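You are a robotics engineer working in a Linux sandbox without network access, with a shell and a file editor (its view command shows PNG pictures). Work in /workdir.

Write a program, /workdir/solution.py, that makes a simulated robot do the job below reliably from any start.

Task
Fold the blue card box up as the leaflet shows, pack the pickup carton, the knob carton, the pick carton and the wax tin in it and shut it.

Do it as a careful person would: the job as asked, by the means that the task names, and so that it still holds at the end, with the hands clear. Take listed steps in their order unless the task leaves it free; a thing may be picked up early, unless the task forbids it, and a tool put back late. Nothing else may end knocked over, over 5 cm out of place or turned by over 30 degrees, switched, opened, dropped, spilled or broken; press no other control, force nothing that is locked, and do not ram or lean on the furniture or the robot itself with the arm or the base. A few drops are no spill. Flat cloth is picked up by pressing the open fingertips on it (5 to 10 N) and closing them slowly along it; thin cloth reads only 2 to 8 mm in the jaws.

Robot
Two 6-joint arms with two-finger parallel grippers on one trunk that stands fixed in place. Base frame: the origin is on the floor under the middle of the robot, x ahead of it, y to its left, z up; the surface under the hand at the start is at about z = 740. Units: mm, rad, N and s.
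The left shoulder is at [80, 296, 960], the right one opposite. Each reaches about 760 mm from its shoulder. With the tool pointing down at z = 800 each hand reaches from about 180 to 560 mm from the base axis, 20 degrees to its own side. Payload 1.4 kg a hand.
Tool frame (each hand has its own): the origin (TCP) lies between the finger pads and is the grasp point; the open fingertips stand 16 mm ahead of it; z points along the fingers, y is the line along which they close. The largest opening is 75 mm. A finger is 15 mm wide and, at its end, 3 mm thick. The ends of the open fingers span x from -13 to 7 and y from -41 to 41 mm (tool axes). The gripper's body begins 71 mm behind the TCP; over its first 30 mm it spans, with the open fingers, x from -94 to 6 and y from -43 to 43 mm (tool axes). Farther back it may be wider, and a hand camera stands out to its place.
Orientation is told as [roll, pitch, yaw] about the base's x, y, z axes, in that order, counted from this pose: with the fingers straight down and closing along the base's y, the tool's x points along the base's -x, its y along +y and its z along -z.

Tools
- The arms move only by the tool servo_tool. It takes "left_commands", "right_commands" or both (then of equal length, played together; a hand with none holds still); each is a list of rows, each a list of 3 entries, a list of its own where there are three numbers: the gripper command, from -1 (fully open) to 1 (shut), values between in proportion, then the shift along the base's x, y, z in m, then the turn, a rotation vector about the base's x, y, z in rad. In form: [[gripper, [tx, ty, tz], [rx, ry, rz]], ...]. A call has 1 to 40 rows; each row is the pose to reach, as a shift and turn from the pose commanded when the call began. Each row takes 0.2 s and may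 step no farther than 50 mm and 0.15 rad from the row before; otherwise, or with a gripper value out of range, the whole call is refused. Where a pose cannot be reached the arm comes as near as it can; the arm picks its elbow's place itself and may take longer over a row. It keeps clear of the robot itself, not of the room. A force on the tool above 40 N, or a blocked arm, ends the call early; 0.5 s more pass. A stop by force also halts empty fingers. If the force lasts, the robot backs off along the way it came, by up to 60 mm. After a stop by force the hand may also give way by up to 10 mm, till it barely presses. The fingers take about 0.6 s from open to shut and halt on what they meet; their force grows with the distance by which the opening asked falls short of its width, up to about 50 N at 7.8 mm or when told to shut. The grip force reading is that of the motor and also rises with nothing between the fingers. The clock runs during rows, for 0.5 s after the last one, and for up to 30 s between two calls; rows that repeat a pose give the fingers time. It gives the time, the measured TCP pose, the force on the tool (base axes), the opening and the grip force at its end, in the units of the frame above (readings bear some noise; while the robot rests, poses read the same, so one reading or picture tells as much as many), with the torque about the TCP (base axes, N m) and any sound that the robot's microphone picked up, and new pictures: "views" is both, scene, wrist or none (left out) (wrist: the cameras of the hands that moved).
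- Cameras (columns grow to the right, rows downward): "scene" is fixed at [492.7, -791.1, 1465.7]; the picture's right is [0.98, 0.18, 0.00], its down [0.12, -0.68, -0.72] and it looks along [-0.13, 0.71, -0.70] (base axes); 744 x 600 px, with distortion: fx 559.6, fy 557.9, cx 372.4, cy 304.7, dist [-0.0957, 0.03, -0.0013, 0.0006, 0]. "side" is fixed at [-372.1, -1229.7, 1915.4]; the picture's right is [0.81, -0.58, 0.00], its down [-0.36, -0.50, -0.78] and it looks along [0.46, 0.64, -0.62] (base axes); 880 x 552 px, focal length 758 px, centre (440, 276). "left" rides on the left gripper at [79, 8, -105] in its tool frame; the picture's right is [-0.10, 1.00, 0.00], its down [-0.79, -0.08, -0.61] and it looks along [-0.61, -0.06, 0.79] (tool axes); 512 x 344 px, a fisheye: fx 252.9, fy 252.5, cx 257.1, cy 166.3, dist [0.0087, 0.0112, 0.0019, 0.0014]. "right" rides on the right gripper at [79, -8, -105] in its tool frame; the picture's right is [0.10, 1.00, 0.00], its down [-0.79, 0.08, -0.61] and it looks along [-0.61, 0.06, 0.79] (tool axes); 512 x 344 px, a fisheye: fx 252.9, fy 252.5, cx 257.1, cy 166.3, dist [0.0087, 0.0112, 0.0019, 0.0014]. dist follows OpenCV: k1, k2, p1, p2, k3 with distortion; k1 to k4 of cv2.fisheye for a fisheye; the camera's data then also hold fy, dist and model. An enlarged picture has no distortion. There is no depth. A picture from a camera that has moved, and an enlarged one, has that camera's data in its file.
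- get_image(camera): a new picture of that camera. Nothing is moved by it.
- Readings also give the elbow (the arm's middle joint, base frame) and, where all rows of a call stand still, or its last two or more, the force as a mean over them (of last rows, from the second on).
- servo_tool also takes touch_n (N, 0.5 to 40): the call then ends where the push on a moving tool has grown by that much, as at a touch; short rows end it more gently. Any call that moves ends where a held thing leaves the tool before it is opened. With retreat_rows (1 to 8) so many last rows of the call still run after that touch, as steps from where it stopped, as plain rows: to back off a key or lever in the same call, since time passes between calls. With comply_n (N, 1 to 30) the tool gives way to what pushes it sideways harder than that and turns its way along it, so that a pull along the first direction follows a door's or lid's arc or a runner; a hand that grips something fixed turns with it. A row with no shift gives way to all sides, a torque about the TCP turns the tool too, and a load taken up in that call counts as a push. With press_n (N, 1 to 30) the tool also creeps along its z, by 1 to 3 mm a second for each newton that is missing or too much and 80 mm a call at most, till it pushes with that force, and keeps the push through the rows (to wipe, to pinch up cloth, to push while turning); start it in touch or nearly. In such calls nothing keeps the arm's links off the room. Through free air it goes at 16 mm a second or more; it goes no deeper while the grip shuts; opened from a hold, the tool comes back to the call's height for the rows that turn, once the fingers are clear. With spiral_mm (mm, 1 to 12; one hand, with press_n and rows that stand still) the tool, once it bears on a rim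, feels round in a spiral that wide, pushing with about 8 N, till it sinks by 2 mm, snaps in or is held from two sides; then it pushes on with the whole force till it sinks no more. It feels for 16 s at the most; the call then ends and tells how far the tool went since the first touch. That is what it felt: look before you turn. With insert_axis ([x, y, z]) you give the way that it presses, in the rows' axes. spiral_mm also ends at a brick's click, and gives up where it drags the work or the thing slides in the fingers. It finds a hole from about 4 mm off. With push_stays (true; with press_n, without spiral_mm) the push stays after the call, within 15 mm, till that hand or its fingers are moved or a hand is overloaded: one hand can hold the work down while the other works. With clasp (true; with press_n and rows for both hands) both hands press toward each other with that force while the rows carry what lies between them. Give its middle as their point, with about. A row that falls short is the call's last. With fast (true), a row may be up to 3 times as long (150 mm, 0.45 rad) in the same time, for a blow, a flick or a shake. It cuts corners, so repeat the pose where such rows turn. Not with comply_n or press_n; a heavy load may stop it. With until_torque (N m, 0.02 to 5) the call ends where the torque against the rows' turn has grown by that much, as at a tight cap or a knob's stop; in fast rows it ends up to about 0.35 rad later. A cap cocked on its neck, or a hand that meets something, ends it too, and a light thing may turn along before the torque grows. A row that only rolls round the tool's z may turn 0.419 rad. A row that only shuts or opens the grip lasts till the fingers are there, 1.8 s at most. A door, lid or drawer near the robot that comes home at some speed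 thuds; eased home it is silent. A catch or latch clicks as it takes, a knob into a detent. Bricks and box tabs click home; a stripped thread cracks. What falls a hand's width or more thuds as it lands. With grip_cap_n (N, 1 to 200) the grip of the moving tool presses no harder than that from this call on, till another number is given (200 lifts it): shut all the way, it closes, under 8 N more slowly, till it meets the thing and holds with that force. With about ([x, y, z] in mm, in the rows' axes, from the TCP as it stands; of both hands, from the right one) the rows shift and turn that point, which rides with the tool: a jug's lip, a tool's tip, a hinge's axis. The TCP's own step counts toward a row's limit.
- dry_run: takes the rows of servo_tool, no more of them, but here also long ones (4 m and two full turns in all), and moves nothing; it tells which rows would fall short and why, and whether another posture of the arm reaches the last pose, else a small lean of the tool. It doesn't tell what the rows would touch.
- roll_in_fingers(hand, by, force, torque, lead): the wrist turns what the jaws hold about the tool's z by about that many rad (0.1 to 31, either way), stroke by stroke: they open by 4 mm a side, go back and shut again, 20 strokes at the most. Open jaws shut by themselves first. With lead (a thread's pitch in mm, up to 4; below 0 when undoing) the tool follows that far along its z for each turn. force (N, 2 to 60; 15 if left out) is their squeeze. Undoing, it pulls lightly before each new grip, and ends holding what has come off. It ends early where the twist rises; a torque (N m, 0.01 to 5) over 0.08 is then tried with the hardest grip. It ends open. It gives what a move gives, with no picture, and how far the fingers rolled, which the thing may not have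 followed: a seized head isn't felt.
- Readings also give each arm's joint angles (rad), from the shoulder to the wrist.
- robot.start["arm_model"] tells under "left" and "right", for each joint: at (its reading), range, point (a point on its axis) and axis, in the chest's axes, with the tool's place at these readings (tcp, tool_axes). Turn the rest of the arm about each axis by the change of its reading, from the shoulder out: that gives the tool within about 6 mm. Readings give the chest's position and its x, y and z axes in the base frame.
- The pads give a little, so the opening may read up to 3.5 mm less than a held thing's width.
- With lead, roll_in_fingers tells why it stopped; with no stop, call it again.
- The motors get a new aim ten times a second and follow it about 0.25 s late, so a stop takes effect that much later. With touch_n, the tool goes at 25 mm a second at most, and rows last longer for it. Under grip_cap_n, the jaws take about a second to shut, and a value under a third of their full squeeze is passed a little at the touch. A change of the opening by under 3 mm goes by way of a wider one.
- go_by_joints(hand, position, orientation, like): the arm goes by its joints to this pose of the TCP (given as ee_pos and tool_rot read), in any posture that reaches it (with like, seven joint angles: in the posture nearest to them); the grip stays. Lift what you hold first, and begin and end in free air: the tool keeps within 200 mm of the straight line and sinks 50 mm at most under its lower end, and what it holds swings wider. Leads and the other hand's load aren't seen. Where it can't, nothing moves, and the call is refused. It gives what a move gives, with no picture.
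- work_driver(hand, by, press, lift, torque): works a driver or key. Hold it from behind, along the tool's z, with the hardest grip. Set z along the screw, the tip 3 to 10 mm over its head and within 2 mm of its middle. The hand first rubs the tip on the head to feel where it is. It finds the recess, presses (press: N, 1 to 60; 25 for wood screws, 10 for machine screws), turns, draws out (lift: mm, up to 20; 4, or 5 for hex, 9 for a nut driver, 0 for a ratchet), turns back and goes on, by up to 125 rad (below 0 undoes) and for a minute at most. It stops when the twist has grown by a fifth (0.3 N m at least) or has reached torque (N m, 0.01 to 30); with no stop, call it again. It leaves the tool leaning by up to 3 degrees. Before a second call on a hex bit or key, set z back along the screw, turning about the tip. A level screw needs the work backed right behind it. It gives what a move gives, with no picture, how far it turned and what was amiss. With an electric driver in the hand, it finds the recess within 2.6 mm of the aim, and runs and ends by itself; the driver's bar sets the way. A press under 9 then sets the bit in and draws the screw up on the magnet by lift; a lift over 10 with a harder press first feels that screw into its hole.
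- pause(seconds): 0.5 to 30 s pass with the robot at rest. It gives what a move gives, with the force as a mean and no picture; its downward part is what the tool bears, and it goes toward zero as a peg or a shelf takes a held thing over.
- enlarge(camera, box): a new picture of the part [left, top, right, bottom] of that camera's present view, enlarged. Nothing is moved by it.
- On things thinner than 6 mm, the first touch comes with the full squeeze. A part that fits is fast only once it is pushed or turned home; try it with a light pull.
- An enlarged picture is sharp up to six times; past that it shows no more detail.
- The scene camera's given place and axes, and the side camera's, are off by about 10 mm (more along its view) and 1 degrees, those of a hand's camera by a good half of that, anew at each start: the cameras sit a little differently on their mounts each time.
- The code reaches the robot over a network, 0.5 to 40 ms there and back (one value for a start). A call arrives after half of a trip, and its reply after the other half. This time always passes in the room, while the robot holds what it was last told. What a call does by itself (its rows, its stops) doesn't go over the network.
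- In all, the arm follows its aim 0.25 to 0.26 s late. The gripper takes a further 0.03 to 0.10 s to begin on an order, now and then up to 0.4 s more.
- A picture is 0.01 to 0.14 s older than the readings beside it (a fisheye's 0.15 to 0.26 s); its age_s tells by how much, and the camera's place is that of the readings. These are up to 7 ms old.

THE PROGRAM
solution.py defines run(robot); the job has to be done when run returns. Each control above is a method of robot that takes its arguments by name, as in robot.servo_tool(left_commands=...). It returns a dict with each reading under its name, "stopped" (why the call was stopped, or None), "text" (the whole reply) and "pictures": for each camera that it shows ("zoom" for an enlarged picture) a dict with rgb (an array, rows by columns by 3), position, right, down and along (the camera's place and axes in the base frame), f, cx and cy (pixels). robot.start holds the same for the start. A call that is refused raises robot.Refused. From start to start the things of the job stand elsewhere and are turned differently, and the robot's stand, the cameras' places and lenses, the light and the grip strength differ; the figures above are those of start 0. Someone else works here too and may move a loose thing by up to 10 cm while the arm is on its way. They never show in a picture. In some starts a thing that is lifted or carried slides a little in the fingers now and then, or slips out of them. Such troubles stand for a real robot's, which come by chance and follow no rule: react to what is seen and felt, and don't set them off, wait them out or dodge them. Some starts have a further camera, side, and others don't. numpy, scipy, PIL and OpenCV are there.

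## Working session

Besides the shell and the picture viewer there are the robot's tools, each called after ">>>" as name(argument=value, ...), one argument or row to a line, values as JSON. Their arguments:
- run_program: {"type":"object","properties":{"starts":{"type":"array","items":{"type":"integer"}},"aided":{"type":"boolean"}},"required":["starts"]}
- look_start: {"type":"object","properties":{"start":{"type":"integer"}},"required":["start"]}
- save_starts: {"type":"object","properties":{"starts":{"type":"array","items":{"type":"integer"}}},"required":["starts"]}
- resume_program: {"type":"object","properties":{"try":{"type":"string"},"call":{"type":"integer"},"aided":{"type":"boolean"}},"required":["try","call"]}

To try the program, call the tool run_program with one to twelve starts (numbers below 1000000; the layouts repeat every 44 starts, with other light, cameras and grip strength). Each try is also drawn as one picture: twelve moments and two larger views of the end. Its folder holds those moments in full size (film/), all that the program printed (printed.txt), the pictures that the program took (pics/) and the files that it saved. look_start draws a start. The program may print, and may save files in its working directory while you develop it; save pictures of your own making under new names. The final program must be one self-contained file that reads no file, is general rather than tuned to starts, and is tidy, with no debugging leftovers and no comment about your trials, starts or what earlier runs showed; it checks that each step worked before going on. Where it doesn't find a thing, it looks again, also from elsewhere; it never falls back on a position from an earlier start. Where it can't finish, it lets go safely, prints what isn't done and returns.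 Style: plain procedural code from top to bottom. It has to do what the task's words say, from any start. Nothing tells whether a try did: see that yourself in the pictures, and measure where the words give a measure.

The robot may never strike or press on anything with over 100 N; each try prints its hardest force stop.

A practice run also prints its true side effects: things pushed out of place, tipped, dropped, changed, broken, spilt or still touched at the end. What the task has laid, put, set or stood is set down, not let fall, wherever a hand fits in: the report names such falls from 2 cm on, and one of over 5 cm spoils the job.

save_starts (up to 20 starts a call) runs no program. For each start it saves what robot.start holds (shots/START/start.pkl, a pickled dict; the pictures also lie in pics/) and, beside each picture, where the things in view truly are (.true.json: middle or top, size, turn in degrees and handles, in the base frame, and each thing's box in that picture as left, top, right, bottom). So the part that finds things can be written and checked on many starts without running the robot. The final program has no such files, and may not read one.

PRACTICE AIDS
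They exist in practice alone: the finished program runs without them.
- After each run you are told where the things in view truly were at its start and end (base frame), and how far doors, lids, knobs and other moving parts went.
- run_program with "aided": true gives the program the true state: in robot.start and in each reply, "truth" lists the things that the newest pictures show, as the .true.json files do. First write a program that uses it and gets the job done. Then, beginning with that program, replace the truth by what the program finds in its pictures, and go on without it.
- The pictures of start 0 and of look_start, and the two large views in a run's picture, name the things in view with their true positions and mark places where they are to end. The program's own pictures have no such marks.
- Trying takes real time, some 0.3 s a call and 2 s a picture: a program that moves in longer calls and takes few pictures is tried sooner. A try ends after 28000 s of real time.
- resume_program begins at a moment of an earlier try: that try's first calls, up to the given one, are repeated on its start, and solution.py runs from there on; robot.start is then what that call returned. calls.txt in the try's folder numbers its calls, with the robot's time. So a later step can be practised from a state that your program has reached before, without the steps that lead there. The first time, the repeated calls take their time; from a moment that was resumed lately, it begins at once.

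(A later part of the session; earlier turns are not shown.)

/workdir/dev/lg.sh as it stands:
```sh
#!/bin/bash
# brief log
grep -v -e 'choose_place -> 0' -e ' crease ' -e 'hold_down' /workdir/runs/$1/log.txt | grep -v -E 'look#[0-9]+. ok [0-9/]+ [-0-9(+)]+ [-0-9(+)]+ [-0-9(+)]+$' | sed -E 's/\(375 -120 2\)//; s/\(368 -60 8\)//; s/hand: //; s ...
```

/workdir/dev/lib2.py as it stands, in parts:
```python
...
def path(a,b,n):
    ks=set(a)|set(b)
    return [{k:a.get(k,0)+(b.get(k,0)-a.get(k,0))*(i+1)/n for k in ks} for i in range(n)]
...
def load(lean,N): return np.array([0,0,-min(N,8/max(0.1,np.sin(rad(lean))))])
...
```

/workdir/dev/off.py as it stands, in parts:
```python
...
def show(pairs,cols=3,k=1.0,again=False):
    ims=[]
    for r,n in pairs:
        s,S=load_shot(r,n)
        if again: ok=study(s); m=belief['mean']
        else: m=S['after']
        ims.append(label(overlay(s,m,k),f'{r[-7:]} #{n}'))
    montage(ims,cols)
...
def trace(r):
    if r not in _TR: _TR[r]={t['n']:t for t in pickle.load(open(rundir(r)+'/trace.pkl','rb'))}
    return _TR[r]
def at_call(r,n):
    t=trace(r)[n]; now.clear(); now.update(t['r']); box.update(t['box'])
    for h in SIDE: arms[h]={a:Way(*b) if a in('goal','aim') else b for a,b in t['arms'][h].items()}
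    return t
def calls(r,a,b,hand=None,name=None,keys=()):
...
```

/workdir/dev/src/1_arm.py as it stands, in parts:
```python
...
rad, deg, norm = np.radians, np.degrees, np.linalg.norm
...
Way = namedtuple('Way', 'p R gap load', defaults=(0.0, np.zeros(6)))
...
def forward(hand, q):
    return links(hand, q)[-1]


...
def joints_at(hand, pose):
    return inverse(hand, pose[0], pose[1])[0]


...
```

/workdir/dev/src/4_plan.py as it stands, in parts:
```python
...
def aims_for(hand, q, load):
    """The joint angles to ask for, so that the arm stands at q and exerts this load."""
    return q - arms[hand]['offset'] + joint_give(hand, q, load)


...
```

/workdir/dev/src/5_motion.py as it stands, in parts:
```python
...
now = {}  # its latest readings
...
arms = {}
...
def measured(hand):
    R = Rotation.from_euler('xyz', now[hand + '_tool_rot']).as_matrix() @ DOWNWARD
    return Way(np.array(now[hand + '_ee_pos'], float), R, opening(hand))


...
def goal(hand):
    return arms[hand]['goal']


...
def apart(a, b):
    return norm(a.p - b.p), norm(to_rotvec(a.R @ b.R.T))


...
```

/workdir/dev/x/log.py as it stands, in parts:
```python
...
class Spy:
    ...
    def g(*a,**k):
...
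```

```bash
cd /workdir/dev; cat > /tmp/a.py <<'E'
exec(open('/workdir/dev/off.py').read())
print('--- 092 s0 fail'); calls('092_start0',128,145,'right','inner',['inner'])
print('--- 092 s0 fail 2'); calls('092_start0',194,212,'right','inner',['inner'])
print('--- 092 s10 ok'); calls('092_start10',192,210,'right','inner',['inner'])
print('--- 092 s0 side ok'); calls('092_start0',29,46,'right','side-',['side-'])
E
python3 /tmp/a.py; ./lg.sh 092_start7 | tail -50
```

```text
--- 092 s0 fail
128 r 15 goal [-35.   24.4  46.7] g73 load [0. 0. 0.] err [-3.5 -3.7 -3. ] rot [-0.8  0.4 -0.2] gap 73.0 ff 0.1 F [ 0.8  1.  -0.5] IW=-0 
129 r 1 goal [-35.   24.4  46.7] g73 load [0. 0. 0.] err [-3.5 -3.4 -3.3] rot [-0.8  0.4 -0.2] gap 73.0 ff 0.1 F [-3.  -4.   1.8] IW=-0 
130 r 2 goal [-35.   24.4   7.7] g73 load [0. 0. 0.] err [-0.3  0.1  0.2] rot [-0.2 -0.4 -0.3] gap 73.0 ff 0.1 F [0.5 0.2 1.8] IW=-0 
131 r 7 goal [-35.   24.4   0.2] g73 load [ -0.  -0. -11.] err [-0.4 -0.1 -0.4] rot [-0.1 -0.5 -0.1] gap 72.9 ff 0.0 F [-4.5 -5.8 10.6] IW=-0 
132 r 2 goal [-35.   24.4  -1.3] g73 load [ -0.  -0. -16.] err [-1.2 -0.3 -0.1] rot [-0.2 -0.4 -0.2] gap 72.9 ff 0.0 F [-3.3 -5.  16.7] IW=-0 
133 r 1 goal [-35.   23.9  -1.5] g70 load [ -0.  -0. -16.] err [-0.8  0.   0.2] rot [-0.1 -0.4 -0.2] gap 70.3 ff 1.7 F [ 3.4  2.4 17.1] IW=-0 
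134 r 1 goal [-35.   23.4  -1.5] g66 load [ -0.  -0. -16.] err [-0.2 -0.1  0.3] rot [-0.1 -0.3 -0.2] gap 67.2 ff 4.3 F [-2.4 -2.3 16.5] IW=-0 
135 r 1 goal [-35.   22.9  -1.6] g63 load [ -0.  -0. -16.] err [-0.2  0.3  0.5] rot [-0.2 -0.4 -0.3] gap 65.0 ff 9.1 F [ 3.4  2.  15.6] IW=-0 
136 r 1 goal [-35.   22.4  -1.7] g59 load [ -0.  -0. -16.] err [1.  1.7 0.9] rot [ 0.2 -0.6 -0.3] gap 59.7 ff 3.7 F [ 3.3  3.2 16.5] IW=-0 
137 r 1 goal [-35.   22.9  -1.5] g56 load [ -0.  -0. -16.] err [0.2 2.9 0.3] rot [ 0.5 -0.4 -0.2] gap 57.4 ff 8.4 F [-3.2 -4.4 15.6] IW=1 
138 r 1 goal [-35.   24.6  -1.5] g53 load [ -0.  -0. -16.] err [0.2 3.1 0.4] rot [ 0.7 -0.1 -0.1] gap 52.9 ff 2.4 F [-3.8 -4.7 17. ] IW=2 
139 r 1 goal [-35.   26.3  -1.6] g49 load [ -0.  -0. -16.] err [0.1 2.6 0.4] rot [ 0.5 -0.2 -0.2] gap 50.9 ff 8.9 F [-2.4 -3.3 16.3] IW=2 
140 r 1 goal [-35.   28.   -1.9] g46 load [ -0.  -0. -16.] err [0.2 2.5 1.2] rot [ 0.3 -0.2 -0.2] gap 47.5 ff 9.7 F [ 2.6  1.7 16.8] IW=2 
141 r 24 goal [-35.   20.3  16.6] g46 load [ -0.   -2.3 -12.4] err [ 0.4 -1.5 -2.9] rot [-0.5 -0.  -0.7] gap 44.9 ff 0.2 F [ 0.8  2.6 10.4] IW=1 
142 r pause goal [-35.   20.3  16.6] g46 load [ -0.   -2.3 -12.4] err [ 0.5 -1.6 -2.8] rot [-0.5 -0.  -0.9] gap 44.9 ff 0.1 F [1.4 4.9 9.5] IW=1 
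143 r 5 goal [-35.  24.  29.] g67 load [0. 0. 0.] err [-2.5  1.8 -1.6] rot [0.5 1.  0.1] gap 67.0 ff 0.1 F [ 3.2  2.3 -3.9] IW=1 
144 r 2 goal [-35.  21.  75.] g67 load [0. 0. 0.] err [-1.4  0.8  0.3] rot [0.5 0.5 0.2] gap 67.0 ff 0.0 F [-0.3  0.  -3. ] IW=1 
145 r 1 goal [-35.  21.  75.] g67 load [0. 0. 0.] err [-1.5  0.6  0.2] rot [0.4 0.6 0.2] gap 67.0 ff 0.0 F [ 0.   0.6 -2.4] IW=1 
--- 092 s0 fail 2
194 r 1 goal [-35.   24.4  46.7] g73 load [0. 0. 0.] err [-1.  -0.7 -1.3] rot [-0.1  0.2  0.1] gap 72.8 ff 0.0 F [-5.  -6.   0.5] IW=0 
195 r 2 goal [-35.   24.4   7.7] g73 load [0. 0. 0.] err [-0.2  2.1  0.8] rot [ 0.1 -0.  -0.1] gap 72.8 ff 0.0 F [-0.1  0.7  1.2] IW=0 
196 r 1 goal [-35.   24.4   7.7] g73 load [0. 0. 0.] err [-1.7 -0.7 -2.1] rot [-0.2  0.3 -0.1] gap 72.8 ff 0.1 F [1.5 2.4 0.9] IW=0 
197 r 1 goal [-35.   24.4   7.7] g73 load [0. 0. 0.] err [-0.7 -1.9 -2.4] rot [-0.4  0.1  0. ] gap 72.8 ff 0.0 F [0.9 0.3 0.3] IW=0 
198 r 7 goal [-35.   24.4   0.2] g73 load [  0.   0. -11.] err [-1.9 -0.8  0.6] rot [-0.1  0.2  0.3] gap 72.6 ff 0.1 F [-1.9 -3.1 11.9] IW=0 
199 r 2 goal [-35.   24.4  -0.3] g73 load [  0.   0. -16.] err [-2.4 -1.  -0. ] rot [0.  0.4 0.3] gap 72.6 ff 0.0 F [-1.7 -3.3 17.3] IW=0 
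200 r 1 goal [-35.   23.9  -0.3] g70 load [  0.   0. -16.] err [-1.6  0.2  0. ] rot [0.4 0.5 0.3] gap 69.6 ff 0.3 F [ 3.1  4.2 16.9] IW=0 
201 r 1 goal [-35.   23.4  -0.4] g66 load [  0.   0. -16.] err [-1.3  0.4  0.1] rot [0.4 0.5 0.3] gap 67.3 ff 3.1 F [ 2.4  2.8 16.8] IW=0 
202 r 1 goal [-35.   22.9  -0.5] g63 load [  0.   0. -16.] err [-1.3  0.2  0.2] rot [0.4 0.4 0.3] gap 64.5 ff 6.0 F [ 1.1  1.3 15. ] IW=0 
203 r 1 goal [-35.   22.4  -0.6] g59 load [  0.   0. -16.] err [-0.   1.5  0.2] rot [0.5 0.2 0.1] gap 60.4 ff 4.5 F [ 2.7  3.5 16.3] IW=-0 
204 r 1 goal [-35.   22.9  -0.4] g56 load [  0.   0. -16.] err [-0.7  3.1 -0. ] rot [0.6 0.4 0.2] gap 57.3 ff 4.6 F [-3.  -4.3 16.4] IW=0 
205 r 1 goal [-35.   24.6  -0.5] g53 load [  0.   0. -16.] err [-1.7  3.8  0.1] rot [0.6 0.5 0.3] gap 52.9 ff 3.3 F [ 2.7  3.3 15.8] IW=1 
206 r 1 goal [-35.   26.3  -0.7] g49 load [  0.   0. -16.] err [-1.9  3.1  0.3] rot [0.6 0.4 0.3] gap 50.2 ff 7.0 F [ 1.5  0.4 16.1] IW=1 
207 r 1 goal [-35.   28.   -0.9] g46 load [  0.   0. -16.] err [-1.9  2.6  0.6] rot [0.4 0.5 0.3] gap 48.1 ff 9.2 F [-2.9 -3.5 17.5] IW=2 
208 r 24 goal [-35.   19.7  17.8] g46 load [  0.   -2.3 -12.4] err [-0.7 -1.6 -2. ] rot [-0.5  0.4 -0.7] gap 45.3 ff 0.0 F [ 1.   4.3 11.2] IW=1 
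209 r pause goal [-35.   19.7  17.8] g46 load [  0.   -2.3 -12.4] err [-0.7 -1.7 -2. ] rot [-0.4  0.5 -0.7] gap 45.3 ff 0.1 F [ 2.   4.1 10.4] IW=1 
210 r 5 goal [-35.   23.4  30.1] g67 load [0. 0. 0.] err [-1.8  1.1 -0. ] rot [0.6 0.6 0.4] gap 66.9 ff 0.1 F [ 0.9  0.6 -3.3] IW=1 
211 r 2 goal [-35.   20.4  76.1] g67 load [0. 0. 0.] err [0.4 0.3 2.5] rot [0.4 0.2 0.3] gap 66.9 ff 0.1 F [ 2.1  2.2 -2.8] IW=1 
212 r 1 goal [-35.   20.4  76.1] g67 load [0. 0. 0.] err [0.5 0.4 2.5] rot [0.4 0.2 0.3] gap 66.9 ff 0.1 F [-0.3  0.5 -2.2] IW=1 
--- 092 s10 ok
192 r 1 goal [ 0.  24.4 46.7] g73 load [0. 0. 0.] err [-1.1 -1.1 -0.9] rot [-0.2  0.1  0.2] gap 73.1 ff 0.0 F [-4.3 -4.6  1.2] IW=0 
193 r 2 goal [ 0.  24.4  7.7] g73 load [0. 0. 0.] err [ 0.3 -0.3  1.3] rot [-0.1 -0.1  0. ] gap 73.1 ff 0.0 F [0.  0.3 1. ] IW=0 
194 r 1 goal [ 0.  24.4  7.7] g73 load [0. 0. 0.] err [-0.8 -0.9 -2. ] rot [-0.3  0.1  0.2] gap 73.1 ff 0.0 F [-0.5 -0.7  2. ] IW=0 
195 r 1 goal [ 0.  24.4  7.7] g73 load [0. 0. 0.] err [-0.4 -0.2 -2.9] rot [-0.2  0.1 -0.1] gap 73.1 ff 0.0 F [ 0.1 -0.   0.7] IW=0 
196 r 7 goal [ 0.  24.4  0.2] g73 load [  0.  -0. -11.] err [ 0.3  0.1 -0.5] rot [ 0.2  0.1 -0.3] gap 72.9 ff 0.2 F [ 3.9  3.7 12.6] IW=0 
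197 r 2 goal [ 0.  24.4 -1.3] g73 load [  0.  -0. -16.] err [-0.3 -0.3  0.3] rot [ 0.3 -0.1 -0.3] gap 72.9 ff 0.2 F [-2.8 -3.3 17.8] IW=0 
198 r 1 goal [-0.  23.9 -1.1] g70 load [  0.  -0. -16.] err [0.  0.3 0.2] rot [ 0.4  0.  -0.4] gap 70.3 ff 2.5 F [ 2.3  0.9 17.2] IW=0 
199 r 1 goal [ 0.  23.4 -1.1] g66 load [  0.  -0. -16.] err [0.  0.3 0.3] rot [ 0.4  0.  -0.4] gap 67.1 ff 3.9 F [ 4.   2.3 15.9] IW=0 
200 r 1 goal [ 0.  22.9 -1.2] g63 load [  0.  -0. -16.] err [0.6 0.3 0.3] rot [ 0.2 -0.1 -0.4] gap 63.8 ff 3.8 F [ 1.   1.3 16. ] IW=0 
201 r 1 goal [ 0.  22.4 -1.3] g59 load [  0.  -0. -16.] err [1.  0.4 0.4] rot [ 0.2 -0.1 -0.5] gap 61.0 ff 7.5 F [ 1.5  1.5 16.3] IW=0 
202 r 1 goal [-0.  22.9 -1.3] g56 load [  0.  -0. -16.] err [0.5 1.7 0.4] rot [ 0.7 -0.1 -0.3] gap 57.7 ff 8.6 F [-2.3 -3.1 15.4] IW=0 
203 r 1 goal [-0.  24.6 -1.3] g53 load [  0.  -0. -16.] err [0.3 1.5 0.5] rot [ 0.8  0.  -0.3] gap 54.3 ff 9.0 F [-3.6 -4.2 17.4] IW=1 
204 r 1 goal [-0.  26.3 -1.4] g49 load [  0.  -0. -16.] err [0.5 1.1 0.6] rot [ 0.4  0.2 -0.2] gap 50.7 ff 7.9 F [-4.  -4.1 16.5] IW=2 
205 r 1 goal [-0.  28.  -1.8] g46 load [  0.  -0. -16.] err [0.5 0.2 1.5] rot [ 0.1  0.1 -0.2] gap 47.0 ff 7.4 F [ 4.5  3.8 17.1] IW=2 
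206 r 24 goal [-0.  20.8 17. ] g46 load [  0.   -2.3 -12.4] err [ 3.  -3.5 -0.5] rot [-0.7 -0.1 -0.7] gap 46.9 ff 6.8 F [4.  4.1 9.3] IW=36 
207 r pause goal [-0.  20.8 17. ] g46 load [  0.   -2.3 -12.4] err [ 3.  -3.8 -0.7] rot [-0.7 -0.  -0.7] gap 46.9 ff 6.9 F [ 3.1  4.9 11. ] IW=36 
208 r 5 goal [ 0.  24.5 29.3] g67 load [0. 0. 0.] err [-2.4 -0.8 -3. ] rot [0.2 1.  0.1] gap 67.1 ff 0.0 F [ 3.   1.  -4.7] IW=15 
209 r 2 goal [ 0.  21.5 75.3] g67 load [0. 0. 0.] err [ 0.1 -1.2 -0.9] rot [0.3 0.3 0.2] gap 67.1 ff 0.1 F [-0.4  0.4 -2.3] IW=15 
210 r 1 goal [ 0.  21.5 75.3] g67 load [0. 0. 0.] err [ 0.2 -1.2 -0.9] rot [0.3 0.3 0.2] gap 67.1 ff 0.0 F [-0.4  1.8 -1.8] IW=15 
--- 092 s0 side ok
29 r 1 goal [-35.   27.4  46.6] g72 load [0. 0. 0.] err [-1.8  2.3 -1.6] rot [ 0.4  0.1 -0.2] gap 72.0 ff 0.2 F [1.  0.1 3.5] S-=-0 
30 r 2 goal [-35.   27.4   7.6] g72 load [0. 0. 0.] err [-1.1  2.8 -2.1] rot [ 0.3  0.1 -0.2] gap 72.0 ff 0.0 F [1.  1.3 1.6] S-=-0 
31 r 1 goal [-35.   27.4   7.6] g72 load [0. 0. 0.] err [ 0.7  4.2 -2.6] rot [ 0.7  0.  -0.1] gap 72.0 ff 0.1 F [-0.1  0.4 -2.1] S-=-0 
32 r 1 goal [-35.   27.4   7.6] g72 load [0. 0. 0.] err [-0.7  1.2 -0.5] rot [ 0.1  0.1 -0.2] gap 72.0 ff 0.0 F [-0.9  0.9 -2.4] S-=-0 
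33 r 7 goal [-35.   27.4   0.1] g72 load [  0.   0. -11.] err [-1.9  0.5  1. ] rot [ 0.2  0.3 -0.4] gap 71.8 ff 0.1 F [-0.7 -3.8  8.1] S-=-0 
34 r 2 goal [-35.   27.4   0.1] g72 load [  0.   0. -16.] err [-1.9  0.8  0.7] rot [ 0.3  0.3 -0.5] gap 71.8 ff 0.0 F [ 0.6 -2.2 11. ] S-=-0 
35 r 1 goal [-35.   26.9   0.7] g69 load [  0.   0. -16.] err [-1.9  2.5 -0. ] rot [ 0.6  0.3 -0.4] gap 69.0 ff 1.6 F [ 0.5  0.8 12.2] S-=0 
36 r 1 goal [-35.   26.4   0.6] g65 load [  0.   0. -16.] err [-2.   2.2  0.1] rot [ 0.3  0.4 -0.3] gap 65.2 ff 0.5 F [-0.6  0.7 11.8] S-=0 
37 r 1 goal [-35.   25.9   0.6] g62 load [  0.   0. -16.] err [-2.5  2.5 -0. ] rot [ 0.6  0.4 -0.4] gap 62.2 ff 0.1 F [ 0.2  2.9 14.5] S-=0 
38 r 1 goal [-35.   25.4   0.7] g59 load [  0.   0. -16.] err [-2.1  3.  -0.2] rot [ 0.9  0.4 -0.2] gap 59.8 ff 7.7 F [-0.4 -1.3 14.2] S-=0 
39 r 1 goal [-35.   25.9   0.6] g55 load [  0.   0. -16.] err [-2.9  3.9 -0.3] rot [ 0.7  0.6 -0.2] gap 56.1 ff 6.4 F [-0.6 -2.4 15.7] S-=0 
40 r 1 goal [-35.   27.6   0.3] g52 load [  0.   0. -16.] err [-2.1  4.2  0.2] rot [0.8 0.6 0. ] gap 53.5 ff 7.2 F [-0.3  1.2 14.5] S-=1 
41 r 1 goal [-35.   29.3   0.1] g48 load [  0.   0. -16.] err [-2.1  4.1  0.3] rot [0.5 0.6 0.1] gap 50.4 ff 9.6 F [ 0.9  1.6 16.8] S-=1 
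42 r 13 goal [-35.   21.9  18.6] g48 load [ -0.   -2.3 -13.3] err [-2.1  1.2  0.2] rot [0.  0.5 0.6] gap 49.4 ff 4.1 F [-0.3  9.9 15.6] S-=40 
43 r pause goal [-35.   21.9  18.6] g48 load [ -0.   -2.3 -13.3] err [-1.8  1.1  0.4] rot [0.1 0.5 0.6] gap 49.4 ff 4.6 F [-1.8  5.1 14.4] S-=40 
44 r 5 goal [-35.   25.9  30.6] g70 load [0. 0. 0.] err [-0.1  1.9  0.6] rot [0.5 0.4 0.5] gap 69.5 ff 0.2 F [-0.7  0.6 -1.8] S-=17 
45 r 2 goal [-35.   22.9  76.6] g70 load [0. 0. 0.] err [-0.8  0.7 -0.9] rot [-0.1  0.4  0.5] gap 69.5 ff 0.0 F [-1.   0.4 -2.1] S-=17 
46 r 1 goal [-35.   22.9  76.6] g70 load [0. 0. 0.] err [-0.8  0.6 -0.9] rot [-0.1  0.4  0.5] gap 69.5 ff 0.1 F [ 0.2  0.5 -2.1] S-=17 
 169 306 put_down pick carton {left, yaw: 180, pitch: 0} . 0
 171 310 look#33l ok 0/0 375(+10) -219(+9) 22(+1) FE-=-20?/-38 BE-=-37?/-37
 179 319 look#34l ok 0/0 375(+10) -219(+9) 22(+1) FE-=-20?/-38 BE-=-37?/-37
 179 319 item pick carton 0.74 [419. 270. 105.] [421. 264. 749. 103.]
 179 319 put_aside wax tin .
 179 319 pick_up wax tin {left, yaw: 0, pitch: 0}
 181 323 look#35l ok 79/88 374(+9) -220(+8) 22(+1) FE-=-20?/-38 BE-=-37?/-37
 181 323 item wax tin 0.91 [338. 89. 17.] [333. 83. 749. 168.]
 187 331 put_down wax tin {left, yaw: 0, pitch: 0} . 0
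 189 334 look#36l ok 0/0 374(+9) -220(+8) 22(+1) FE-=-20?/-38 BE-=-37?/-37
 195 342 look#37l ok 18/18 374(+9) -221(+7) 22(+1) FE-=-20?/-38 BE-=-37?/-37
 195 342 item wax tin 0.89 [337. 144. 30.] [334. 139. 749. 93.]
 195 342 move_box (390 -120 2)
 198 354 look#38r ok 78/85 374(+9) -220(+8) 22(+1) FE-=-20?/-38 BE-=-37?/-37
 208 367 look#39r ok 63/75 385(+3) -118(+13) 2(+1) FE-=-43?/-38 BE-=-37?/-37
 208 367 choose_place -> 1 (375 -120 -8) 11s
 208 367 move_box (375 -120 -8)
 211 384 look#40r ok 101/105 385(+3) -120(+11) 2(+1) FE-=-40/-38 BE-=-37?/-37
 218 393 look#41r ok 72/104 375(+4) -122(+9) -8(+1) BE-=-37?/-37
 218 393 make_room -> P(9 {left, pitch: -6} (0, -50)) 39s
 218 393 make_room -> P(19 {right, flip: 1, along: -35, pitch: -3} None) 0s
 218 393 lift inner right {right, flip: 1, along: -35, pitch: -3}
 220 401 look#42r ok 100/112 374(+3) -122(+9) -8(+1) BE-=-36?
 230 412 STOP stopped in row 1 (right hand): the held thing left the tool; the commanded pose is now the measured one
 241 430 look#43r ok 49/53 376(+5) -122(+12) -8(+1) IW=7/1 BE-=-36?
 241 430 make_room -> P(19 {right, flip: 1, along: -35, pitch: -3} None) 0s
 241 430 lift inner right {right, flip: 1, along: -35, pitch: 3}
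 243 434 look#44r ok 86/102 374(+3) -123(+11) -8(+1) IW=3/1 BE-=-37?
 261 459 look#45r ok 49/54 375(+4) -123(+12) -8(+1) IW=6/1 BE-=-37?
 261 459 make_room -> P(19 {right, flip: 1, along: -35, pitch: -3} None) 0s
 261 459 lift inner right {right, flip: 1, along: -35, pitch: 0}
 263 463 look#46r ok 96/109 374(+3) -124(+11) -8(+1) IW=2/1 BE-=-37?
 280 486 look#47r ok 51/54 376(+5) -125(+12) -8(+1) IW=6/1 BE-=-37?
 280 486 make_room -> P(20 {right, flip: 1, along: -35, pitch: 3} None) 0s
 280 486 lift inner right {right, flip: 1, along: -35, pitch: 6}
 282 490 look#48r ok 81/100 374(+3) -125(+12) -8(+1) IW=4/1 BE-=-37?
 300 516 look#49r ok 45/55 375(+4) -126(+11) -8(+1) IW=5?/0 BE-=-37?
 302 521 look#50l ok 106/112 374(+3) -128(+9) -8(+1) IW=-1/0 BE-=-37
 302 521 make_room -> P(21 {right, flip: 1, along: -35, pitch: 3} None) 0s
 303 524 lift inner right {right, flip: 1, along: -35, pitch: 3}
 321 551 look#52r ok 49/55 376(+5) -127(+10) -8(+1) IW=4/1
 321 551 make_room -> P(21 {right, flip: 1, along: -35, pitch: 3} None) 0s
 321 551 lift inner right {right, flip: 1, along: -35, pitch: -3}
 342 580 look#54r ok 51/53 377(+6) -128(+11) -8(+1) IW=6/0
 342 580 make_room -> P(21 {right, flip: 1, along: -35, pitch: 3} None) 0s
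 342 580 lift inner right {right, flip: 1, along: -35, pitch: 0}
 344 584 look#55r ok 96/109 375(+4) -128(+11) -8(+1) IW=2/0
 355 595 STOP stopped in row 1 (right hand): the held thing left the tool; the commanded pose is now the measured one
 366 612 look#56r ok 51/53 376(+6) -129(+10) -8(+1) IW=5/1
 366 612 !! Failure the inner does not come off the table
```

```bash
cd /workdir/dev; cat > /tmp/a.py <<'E'
exec(open('/workdir/dev/off.py').read())
show([('092_start0',26),('092_start0',27),('092_start0',29),('092_start10',38)],2,1.6)
E
python3 /tmp/a.py; cat src/8_look.py
```

```text
# ---------------------------------------------------------------- looking

def viewpoint(target, height, yaw=0, pitch=0, roll=0, gap=75):
    """The pose whose camera, this high over the target, has it in the free half of its picture."""
    R = spin(2, rad(yaw)) @ spin(1, rad(pitch)) @ spin(0, rad(roll)) @ DOWNWARD
    ray = R @ [-sin(20), 0, cos(20)]
    return Way(target + ray * height / ray[2] - R @ [79, 0, -105], R, gap)


def look(hand):
    """Takes a picture and learns from it. Gives it, and whether it bore the belief out."""
    shot = take_shot(hand)
    fits = study(shot)
    if fits:
        set_offset(hand, rad(belief['mean'][OFFSETS[hand]] + belief['mean'][POSTURE[hand]]))
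    return shot, fits


def view_gain(hand, view, wanted):
    """How much of the wanted numbers' doubt a picture from this pose should take away."""
    q = joints_at(hand, view) - arms[hand]['offset']
    shot = masked(Shot(hand, q, view.gap, balls_of(OTHER[hand])))
    edges = edges_in_view(shot, belief['mean'])
    if edges.weight.sum() < 25:
        return 0
    slopes, cov = edge_slopes(shot, belief['mean'], edges), belief['cov'].copy()
    cov[POSTURE[hand]] = cov[:, POSTURE[hand]] = 0
    cov[POSTURE[hand], POSTURE[hand]] = 0.3 ** 2
    after = np.linalg.inv(np.linalg.inv(cov) + slopes.T * edges.weight @ slopes / 3 ** 2)
    return np.log(cov.diagonal()[wanted] / after.diagonal()[wanted]).sum()


def best_view(hands, targets, wanted):
    """Of some free poses drawn by lot, the one that tells most about the wanted numbers."""
    lots, rated = link['lots'], []
    for _ in range(600):
        hand, target = hands[lots.integers(len(hands))], targets[lots.integers(len(targets))]
        view = viewpoint(target, *lots.uniform([200, -100, -30, -35], [330, 100, 20, 35]), goal(hand).gap)
        balls, least = sweep(hand, [view])
        if (least > 15 and (balls[0, :, 2] - RADII).min() > 825 and off_panels(balls, [box])[0] > 20
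                and off_arm(balls, balls_of(OTHER[hand]))[0] > 15 and (view.p + view.R @ lenses[hand]['at'])[0] > 200):
            far = np.abs(joints_at(hand, view) - joints_at(hand, goal(hand))).max()
            rated.append((view_gain(hand, view, wanted) / (1 + 0.12 * far), hand, view))
            if len(rated) == 30:
                break
    if not rated:
        raise Failure('no free view of the box')
    return max(rated, key=lambda option: option[0])[1:]


def inspect(*names):
    """Looks at the box from elsewhere until its place and these folds are known."""
    misses = 0
    for _ in range(8):
        unknown = [name for name in names if doubt(name) > 3.5]
        if not unknown and doubt('x') < 7:
            return
        hand, view = best_view([hand for hand in SIDE if arms[hand]['hold'] is None and not carrying(hand)],
                               [outline(box, name).mean(0) for name in ['floor'] + unknown],
                               [STATE_KEYS.index(key) for key in unknown or ('x', 'y', 'turn')])
        travel(hand, view)
        if not look(hand)[1]:
            misses += 1
            expect_slide(20)
            if misses == 2:
                expect(12, {name: box[name] for name in FOLDS if abs(box[name]) > 8 and name not in locked + ['top']})
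    raise Failure('the box cannot be made out')


def approach(hand, first):
    """Goes to a move's first way point, as first() gives it, and looks at the box from there."""
    planned = first()
    travel(hand, planned)
    if not look(hand)[1]:
        raise Setback('the box is not as expected')
    far, turned = apart(planned, first())
    if far > 30 or turned > 0.25:
        raise Setback('the box has been moved')


def view_of(hand, x, y, height, yaw):
    """A reachable pose that shows this place of the table."""
    views = [viewpoint(np.array([x, y, TABLE]), height, yaw * share, pitch)
             for share in (1, 0.5, 0) for pitch in (0, -12, 10, -24, -36)]
    return max(views, key=lambda view: min(sweep(hand, [view])[1], 12))


def sight(name):
    """Finds a spare afresh: where it was last seen, or else anywhere on the table."""
    last = [(*items[name][:2], yaw) for yaw in (0, -45)] if name in items else []
    for x, y, yaw in last + [(x, y, yaw) for yaw in (25, -35) for y in (150, -50, 320) for x in (300, 560)]:
        travel('left', view_of('left', x, y, 290, yaw))
        rating, place = find_item(look('left')[0], name)
        if rating > 0.7:
            items[name] = place
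            return
    raise Failure(f'the {name} cannot be found')


def survey():
    """Finds the box, calibrates both arms on it, and maps the table."""
    shots = []
    for hand, places in (('right', ((330, -500), (540, -350), (340, -190))), ('left', ((290, 200), (590, 170), (440, 0)))):
        park(OTHER[hand])
        for x, y in places:
            travel(hand, view_of(hand, x, y, 340, 0))
            shots.append(take_shot(hand))
        calibrate_mount(shots[-len(places):])
    shots = sorted(map(masked, shots), key=lambda shot: -np.count_nonzero((shot.blue > 0.5) & shot.seen))
    for shot in shots:
        study(shot)
    inspect()
    for hand in ('left', 'right'):
        park(OTHER[hand])
        for _ in range(3):
            travel(*best_view([hand], [over_floor(box, 0, v, 0) for v in (100, -50, -220)], OFFSETS[hand]))
            shots.append(look(hand)[0])
    for hand in SIDE:
        redraw(POSTURE[hand], 0, 0.3)
    map_table(shots)
    for name in ITEMS:
        rating, place = max((find_item(shot, name) for shot in shots), key=lambda found: found[0])
        if rating > 0.75:
            items[name] = place
        else:
            sight(name)
    sort_clutter()
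```

View /tmp/m.png

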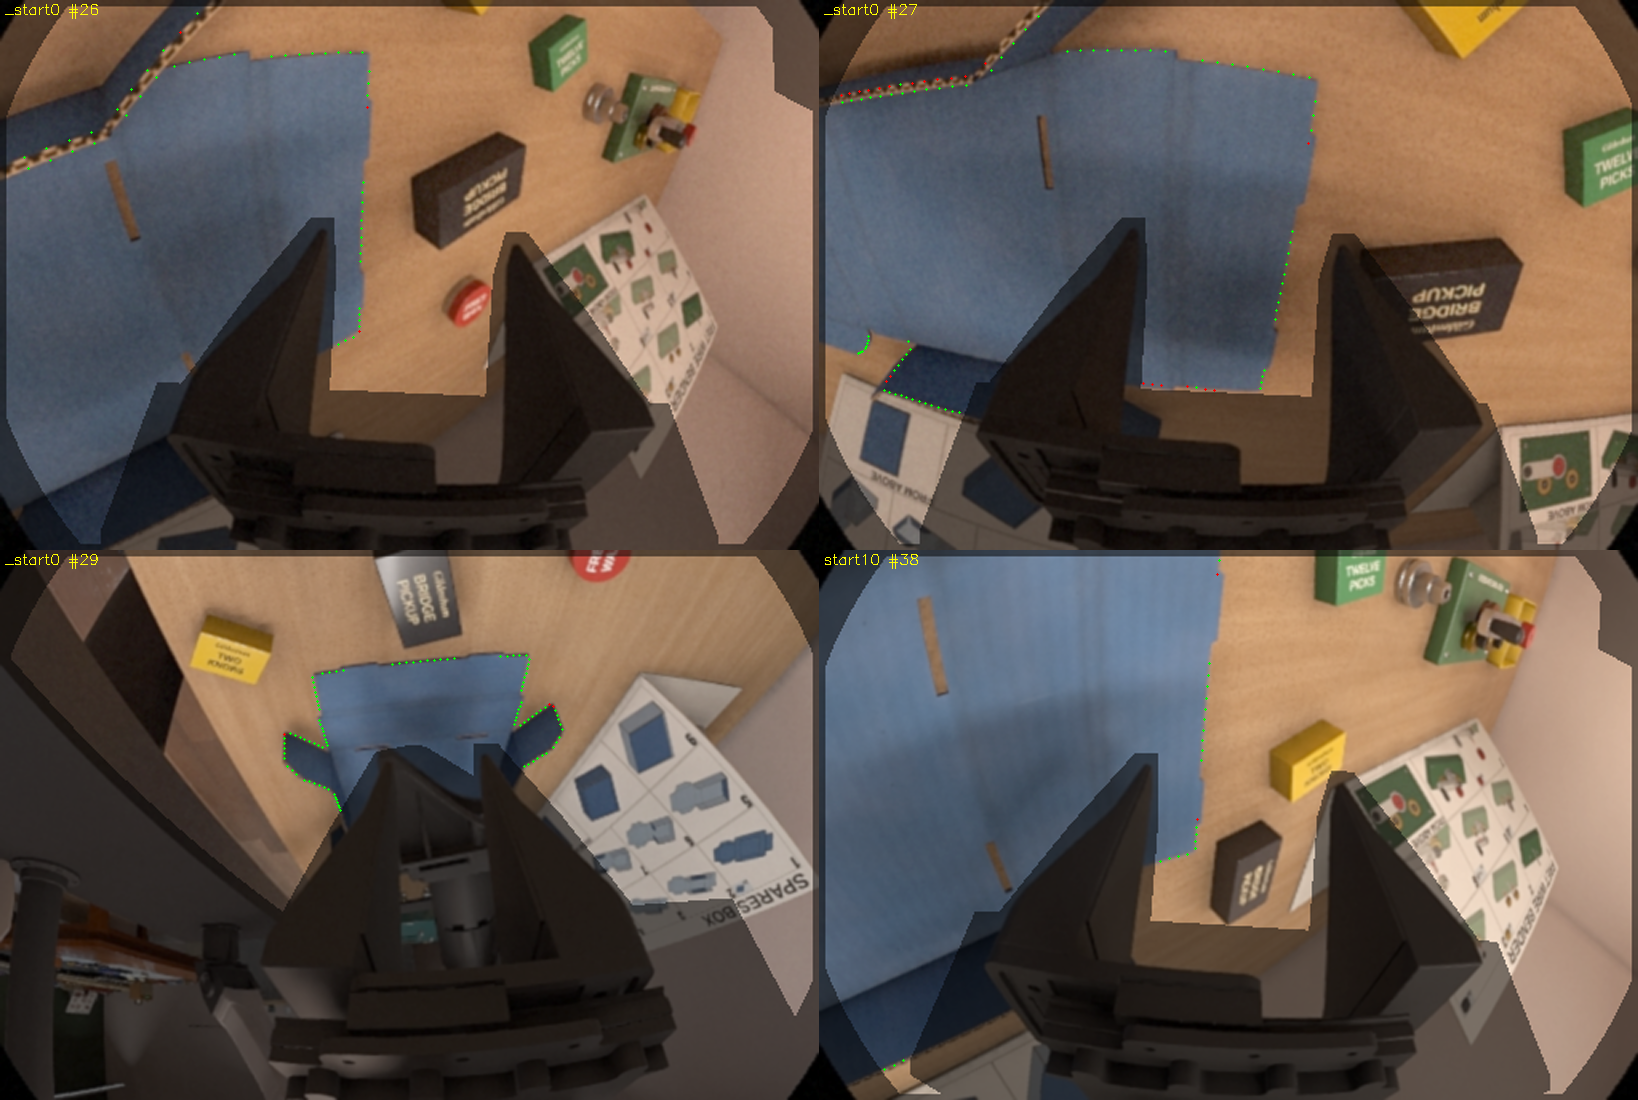

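```bash
cd /workdir/dev; cat > /tmp/a.py <<'E'
exec(open('/workdir/dev/off.py').read())
r='092_start10'
calls(r,506,512,'left'); print()
calls(r,528,536,'left')
for n in (511,512,533,534):
    t=at_call(r,n); h='left'
    print(n,t['name'],t['k'],'q',deg(joints_at(h,measured(h))),'goal q',deg(joints_at(h,goal(h))),'aim q',deg(joints_at(h,arms[h]['aim'])),'apart',apart(measured(h),arms[h]['aim']),measured(h).p,arms[h]['aim'].p)
    print(t['r']['text'][:600] if n==534 else '')
print(box)
E
python3 /tmp/a.py; grep -n "192\|tab" src/6_sight.py; for r in 091_start0 091_start7 091_start10 092_start0 092_start7 092_start10; do echo $r; ./lg.sh $r | grep -c " lift "; done
```

```text
507 l 17 goal [ -30.  -155.    46.5] g0 load [0. 0. 0.] err [-0.5 -1.3  3.3] rot [-0.1 -0.3 -0.1] gap 0.0 ff 40.1 F [-0.6  0.4  2.1] 
508 l 1 goal [ -30.  -155.    46.5] g0 load [0. 0. 0.] err [-1.1 -0.9  2. ] rot [-0.1 -0.1 -0.1] gap 0.0 ff 39.7 F [ 1.6 -0.6  2.3] 
509 l 2 goal [ -30.  -155.     8.5] g0 load [0. 0. 0.] err [-2.6  0.4  0.9] rot [ 0.3  0.1 -0.2] gap 0.0 ff 39.7 F [-1.5  3.1  2. ] 
510 l 1 goal [ -30.  -155.     8.5] g0 load [0. 0. 0.] err [-1.2  0.7 -1.7] rot [ 0.1  0.2 -0.1] gap 0.0 ff 39.9 F [-2.5  3.   2.8] 
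511 l 1 goal [ -30.  -155.     8.5] g0 load [0. 0. 0.] err [-0.5 -0.1 -1.4] rot [ 0.  0. -0.] gap 0.0 ff 40.0 F [-2.5  4.1  1.5] 
512 l 9 goal [ -30.  -155.    -0.5] g0 load [  0.   0. -17.] err [-1.6  0.2  0.6] rot [-0.1  0.2 -0.2] gap 0.0 ff 39.6 F [ 1.2 -1.2 15.9] 

529 l 7 goal [  -0.  -185.    46.5] g0 load [0. 0. 0.] err [ 1.3 -2.4  6. ] rot [-0.7 -0.5  0.1] gap 0.0 ff 39.7 F [-0.  -0.3  2.8] 
530 l 1 goal [  -0.  -185.    46.5] g0 load [0. 0. 0.] err [ 0.6 -0.9  3.6] rot [-0.5 -0.3  0.1] gap 0.0 ff 39.9 F [-0.4 -0.9  1.4] 
531 l 2 goal [   0.  -185.     8.5] g0 load [0. 0. 0.] err [-1.3  1.2  1.1] rot [ 0.3 -0.  -0.2] gap 0.0 ff 39.7 F [-2.8  4.4  2.6] 
532 l 1 goal [   0.  -185.     8.5] g0 load [0. 0. 0.] err [-0.9  2.  -2.3] rot [ 0.2  0.4 -0. ] gap 0.0 ff 39.8 F [-4.4  7.   2.1] 
533 l 1 goal [   0.  -185.     8.5] g0 load [0. 0. 0.] err [ 0.9 -0.2 -0.6] rot [-0.3 -0.  -0. ] gap 0.0 ff 39.5 F [-0.2 -0.5  0.4] 
534 l 8 goal [   0.  -185.    -0.5] g0 load [  0.    0.  -12.4] err [ 2.1 -7.6  9. ] rot [-1.9 -0.5 -0.3] gap 0.0 ff 39.7 F [ 0.7 -1.7  1. ] stopped in row 8 (left hand): the arm wa
535 l go_by_joints goal [   0.  -185.    -0.5] g0 load [  0.    0.  -12.4] err [ 1.5 -7.1  8.5] rot [-1.6 -0.3 -0.3] gap 0.0 ff 39.6 F [-2.4  4.7  0.4] 
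536 l go_by_joints goal [   0.  -185.    -0.5] g0 load [  0.    0.  -12.4] err [ 1.8 -6.9  8.6] rot [-1.6 -0.3 -0.3] gap 0.0 ff 39.9 F [ 0.8 -0.1  0.1] 
511 servo_tool {'left_commands': 1} q [58.2 65.1 58.  26.9 87.2 55.8] goal q [56.7 65.4 57.7 28.9 88.4 57.1] aim q [57.9 65.8 58.5 26.1 86.9 56.2] apart (np.float64(8.082698247096802), np.float64(0.012190495025568083)) [ 336.1 -229.   769.1] [ 336.4 -227.2  761.2]

512 servo_tool {'left_commands': 9} q [58.1 65.6 58.6 25.8 86.8 55.7] goal q [56.7 66.4 58.  27.7 88.4 57.1] aim q [57.9 65.6 58.3 26.1 87.1 56.2] apart (np.float64(3.4676554806403437), np.float64(0.01297877224197941)) [ 335.  -228.7  762.1] [ 338.  -228.2  763.7]

533 servo_tool {'left_commands': 1} q [56.2 66.5 61.4  9.8 85.6 55. ] goal q [55.  67.  61.  12.1 86.8 56.2] aim q [55.9 67.5 61.3  9.6 85.4 55.3] apart (np.float64(8.447115908658903), np.float64(0.012462384086730359)) [ 371.9 -252.7  769.3] [ 373.  -250.6  761.2]

534 servo_tool {'left_commands': 8} q [56.3 67.3 60.7  8.1 85.2 55.2] goal q [55.  68.1 61.  11.  86.8 56.2] aim q [56.1 67.5 60.8  9.7 85.9 55.2] apart (np.float64(9.531978187174662), np.float64(0.03497095460125171)) [ 373.4 -259.5  769.7] [ 373.8 -252.5  763.2]
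time: 979.1
left_ee_pos: [373.4, -259.5, 769.7]
left_tool_rot: [-0.698, -0.354, 0.077]
left_wrist_force: [0.8, -1.6, 1.0]
left_ft_torque: [-0.08, -0.06, 0.01]
left_finger_gap: 0.0
left_finger_force: 39.7
left_joint angles: [0.983, 1.175, 0.0, 1.059, 0.141, 1.489, 0.962]
left_elbow: [205.9, 81.1, 1062.0]
right_ee_pos: [287.3, -297.6, 844.6]
right_tool_rot: [-0.012, 0.411, -1.531]
right_wrist_force: [-0.3, 0.2, 0.1]
right_ft_torque: [0.03, 0.0, 0.0]
right_finger_gap: 29.5
right_finger_force: 0.1
right_joint angles: [-0.419, 0.23, 0.0, 2.295, 0.82, 1.211, 1.072]
right_elbow: [133.1, -332.9, 1217.
{'x': 373.98444120600027, 'y': -64.11618589572653, 'turn': 4.895053890414103, 'front': 88.62965547027521, 'top': 89.96843377684903, 'inner': 89.99432310692791, 'back': -0.09607618770957889, 'lid': 0.146764419565625, 'flap': 0.0128956019173736, 'side+': 89.50331144976046, 'front ear+': 89.89445791872767, 'back ear+': 87.09201726881311, 'wing+': 101.1223131963446, 'side-': 90.92726498358735, 'front ear-': 89.33979738243835, 'back ear-': 98.11805310988635, 'wing-': 86.36653469878934}
85:    """For each pixel, the x and y at which its ray is this high over the table."""
149:    return np.array([row for row in rows if row[1] < 191 or abs(abs(row[0]) - 50) > 18])  # not at the tabs
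091_start0
11
091_start7
1
091_start10
5
092_start0
9
092_start7
9
092_start10
7
```

```bash
cd /workdir/dev; cat > /tmp/a.py <<'E'
exec(open('/workdir/dev/off.py').read())
rows=[]
for d in sorted(glob.glob('/workdir/runs/09[0-2]_start*')+glob.glob('/workdir/runs/08[5-9]_start*')):
    r=os.path.basename(d)
    if not os.path.exists(d+'/trace.pkl'): continue
    tr=trace(r)
    for n in sorted(tr):
        t=tr[n]
        if t['name']!='servo_tool' or n+1 not in tr: continue
        h='left' if 'left_commands' in t['k'] else 'right'
        at_call(r,n); g=goal(h); m=measured(h); st=now.get('stopped')
        if st and 'blocked' not in st: continue
        if st:
            q=joints_at(h,g); aim=Way(*forward(h,aims_for(h,q,g.load)+arms[h]['lead'])); m=Way(*forward(h,q-arms[h]['offset']))
        else: aim=Way(*tr[n+1]['arms'][h]['aim'])
        a=apart(m,aim); dq=deg(joints_at(h,aim)-joints_at(h,m))
        rows.append((a[0],deg(a[1]),bool(st),r,n,h,dq,t['k'][h+'_commands'],norm(g.load[:3]),st and st[:80]))
for key in (0,1):
    print('top by',key)
    for x in sorted([x for x in rows if not x[2]],key=lambda x:-x[key])[:12]: print('%.0f mm %.1f deg'%x[:2],*x[3:8],'%.0fN'%x[8])
print('blocked')
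for x in rows:
    if x[2]: print('%.0f mm %.1f deg'%x[:2],*x[3:8],'%.0fN'%x[8],x[9])
E
python3 /tmp/a.py
```

```text
top by 0
579 mm 147.5 deg 092_start10 451 left [-72.6 -60.5  66.7  23.6  -3.8  74.5] 27 0N
262 mm 2.3 deg 092_start10 476 right [ -0.3   9.   56.9 -66.1  -1.7  -1.9] 1 0N
254 mm 2.1 deg 092_start10 475 right [ -0.3   7.7  55.9 -65.2  -1.   -1.2] 2 0N
217 mm 2.1 deg 092_start10 473 right [ -0.3  -1.8  52.8 -52.7  -1.   -1.1] 22 0N
217 mm 2.1 deg 092_start10 474 right [ -0.3  -1.8  52.7 -52.7  -1.   -1.1] 1 0N
134 mm 19.5 deg 091_start10 99 left [-1.   7.9  4.8  6.6  2.5 -0.2] 1 17N
132 mm 19.1 deg 091_start10 96 left [-0.1  8.   4.5  6.6  0.2  0.3] 9 17N
131 mm 20.7 deg 091_start10 143 left [-0.4  7.4  3.7  9.3 -3.   1.2] 9 17N
131 mm 20.6 deg 091_start10 146 left [-1.3  7.4  3.6  9.5 -0.7  1. ] 1 17N
130 mm 10.2 deg 092_start10 439 left [-5.9 11.1  2.6 -3.8 -2.2 -8.6] 1 17N
130 mm 20.5 deg 091_start10 164 left [-0.2  6.8  4.2  9.1 -3.2  1.6] 9 17N
129 mm 18.9 deg 087_start7 132 left [1.6 8.6 5.4 4.8 2.  2.7] 9 17N
top by 1
579 mm 147.5 deg 092_start10 451 left [-72.6 -60.5  66.7  23.6  -3.8  74.5] 27 0N
82 mm 30.9 deg 091_start5 458 left [10.4 -9.1  4.4 -7.6 18.6 29.1] 1 0N
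82 mm 30.9 deg 091_start5 457 left [10.4 -9.2  4.5 -7.7 18.5 29.1] 7 0N
62 mm 27.6 deg 087_start10 143 right [-17.8   4.6   8.9 -11.2 -13.6 -42.9] 11 0N
62 mm 27.6 deg 087_start10 144 right [-17.8   4.6   8.9 -11.2 -13.6 -42.9] 1 0N
58 mm 26.8 deg 087_start10 166 right [-16.2  -3.   12.9 -15.2 -13.  -39.4] 11 0N
53 mm 26.7 deg 087_start10 165 right [ -4.9  -2.7  11.6 -21.7   2.1 -27.7] 1 0N
53 mm 26.6 deg 087_start10 163 right [ -5.   -2.7  11.6 -21.7   2.  -27.6] 14 0N
56 mm 26.6 deg 087_start10 160 right [ -3.8   1.   10.3 -24.    3.6 -27.3] 1 14N
56 mm 26.6 deg 087_start10 161 right [ -3.9   1.1  10.3 -24.1   3.5 -27.3] 1 14N
57 mm 26.5 deg 087_start10 159 right [ -4.    1.   10.5 -24.3   3.8 -27.3] 1 14N
54 mm 26.5 deg 087_start10 157 right [ -5.1   4.8   9.2 -26.9   0.2 -26.6] 5 5N
blocked
97 mm 18.3 deg 087_start7 41 right [ 0.4  3.4  3.1 11.5  1.8 -1.8] 13 13N stopped in row 13 (right hand): the arm was blocked (hand on something outside);
5 mm 0.8 deg 087_start7 157 right [-0.3  0.7  0.5 -0.5 -0.4 -0.4] 11 0N stopped in row 10 (right hand): the arm was blocked (arm near the robot's body);
97 mm 17.5 deg 091_start5 101 right [ 0.5  3.   3.2 10.8  0.5 -2.3] 13 13N stopped in row 13 (right hand): the arm was blocked (hand on something outside);
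97 mm 17.5 deg 091_start5 123 right [ 0.5  3.   3.2 10.7  0.5 -2.3] 13 13N stopped in row 13 (right hand): the arm was blocked; the commanded pose is now t
96 mm 18.2 deg 091_start7 43 right [ 0.4  3.3  3.1 11.5  1.8 -1.8] 13 13N stopped in row 13 (right hand): the arm was blocked (hand on something outside);
112 mm 18.8 deg 091_start7 82 left [ 0.3  5.2  3.5  9.7 -3.4  1.9] 9 17N stopped in row 9 (left hand): the arm was blocked (hand on something outside); t
112 mm 18.8 deg 091_start7 93 left [ 0.2  5.2  3.5  9.7 -3.5  1.9] 9 17N stopped in row 9 (left hand): the arm was blocked (hand on something outside); t
110 mm 18.3 deg 091_start7 106 left [ 0.   5.2  3.6  9.  -3.6  1.8] 9 17N stopped in row 9 (left hand): the arm was blocked (hand on something outside); t
112 mm 18.8 deg 091_start7 117 left [-0.3  5.2  3.5  9.6 -3.6  1.4] 9 17N stopped in row 9 (left hand): the arm was blocked (hand on something outside); t
120 mm 18.0 deg 092_start10 534 left [-0.2  5.8  2.6  9.4  2.4 -1.4] 8 12N stopped in row 8 (left hand): the arm was blocked (hand on something outside); t
121 mm 18.1 deg 092_start10 548 left [ 0.1  5.9  2.7  9.5  1.8 -1.1] 8 12N stopped in row 8 (left hand): the arm was blocked (hand on something outside); t
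124 mm 18.3 deg 092_start10 562 left [ 0.   5.8  3.4  9.1  1.8 -1. ] 8 12N stopped in row 8 (left hand): the arm was blocked (hand on something outside); t
121 mm 17.7 deg 092_start10 576 left [ 0.1  5.7  3.1  8.8  1.9 -1.3] 8 12N stopped in row 8 (left hand): the arm was blocked (hand on something outside); t
123 mm 18.4 deg 092_start10 591 left [ 0.   5.7  3.1  9.5  2.2 -1.6] 8 12N stopped in row 8 (left hand): the arm was blocked (hand on something outside); t
```

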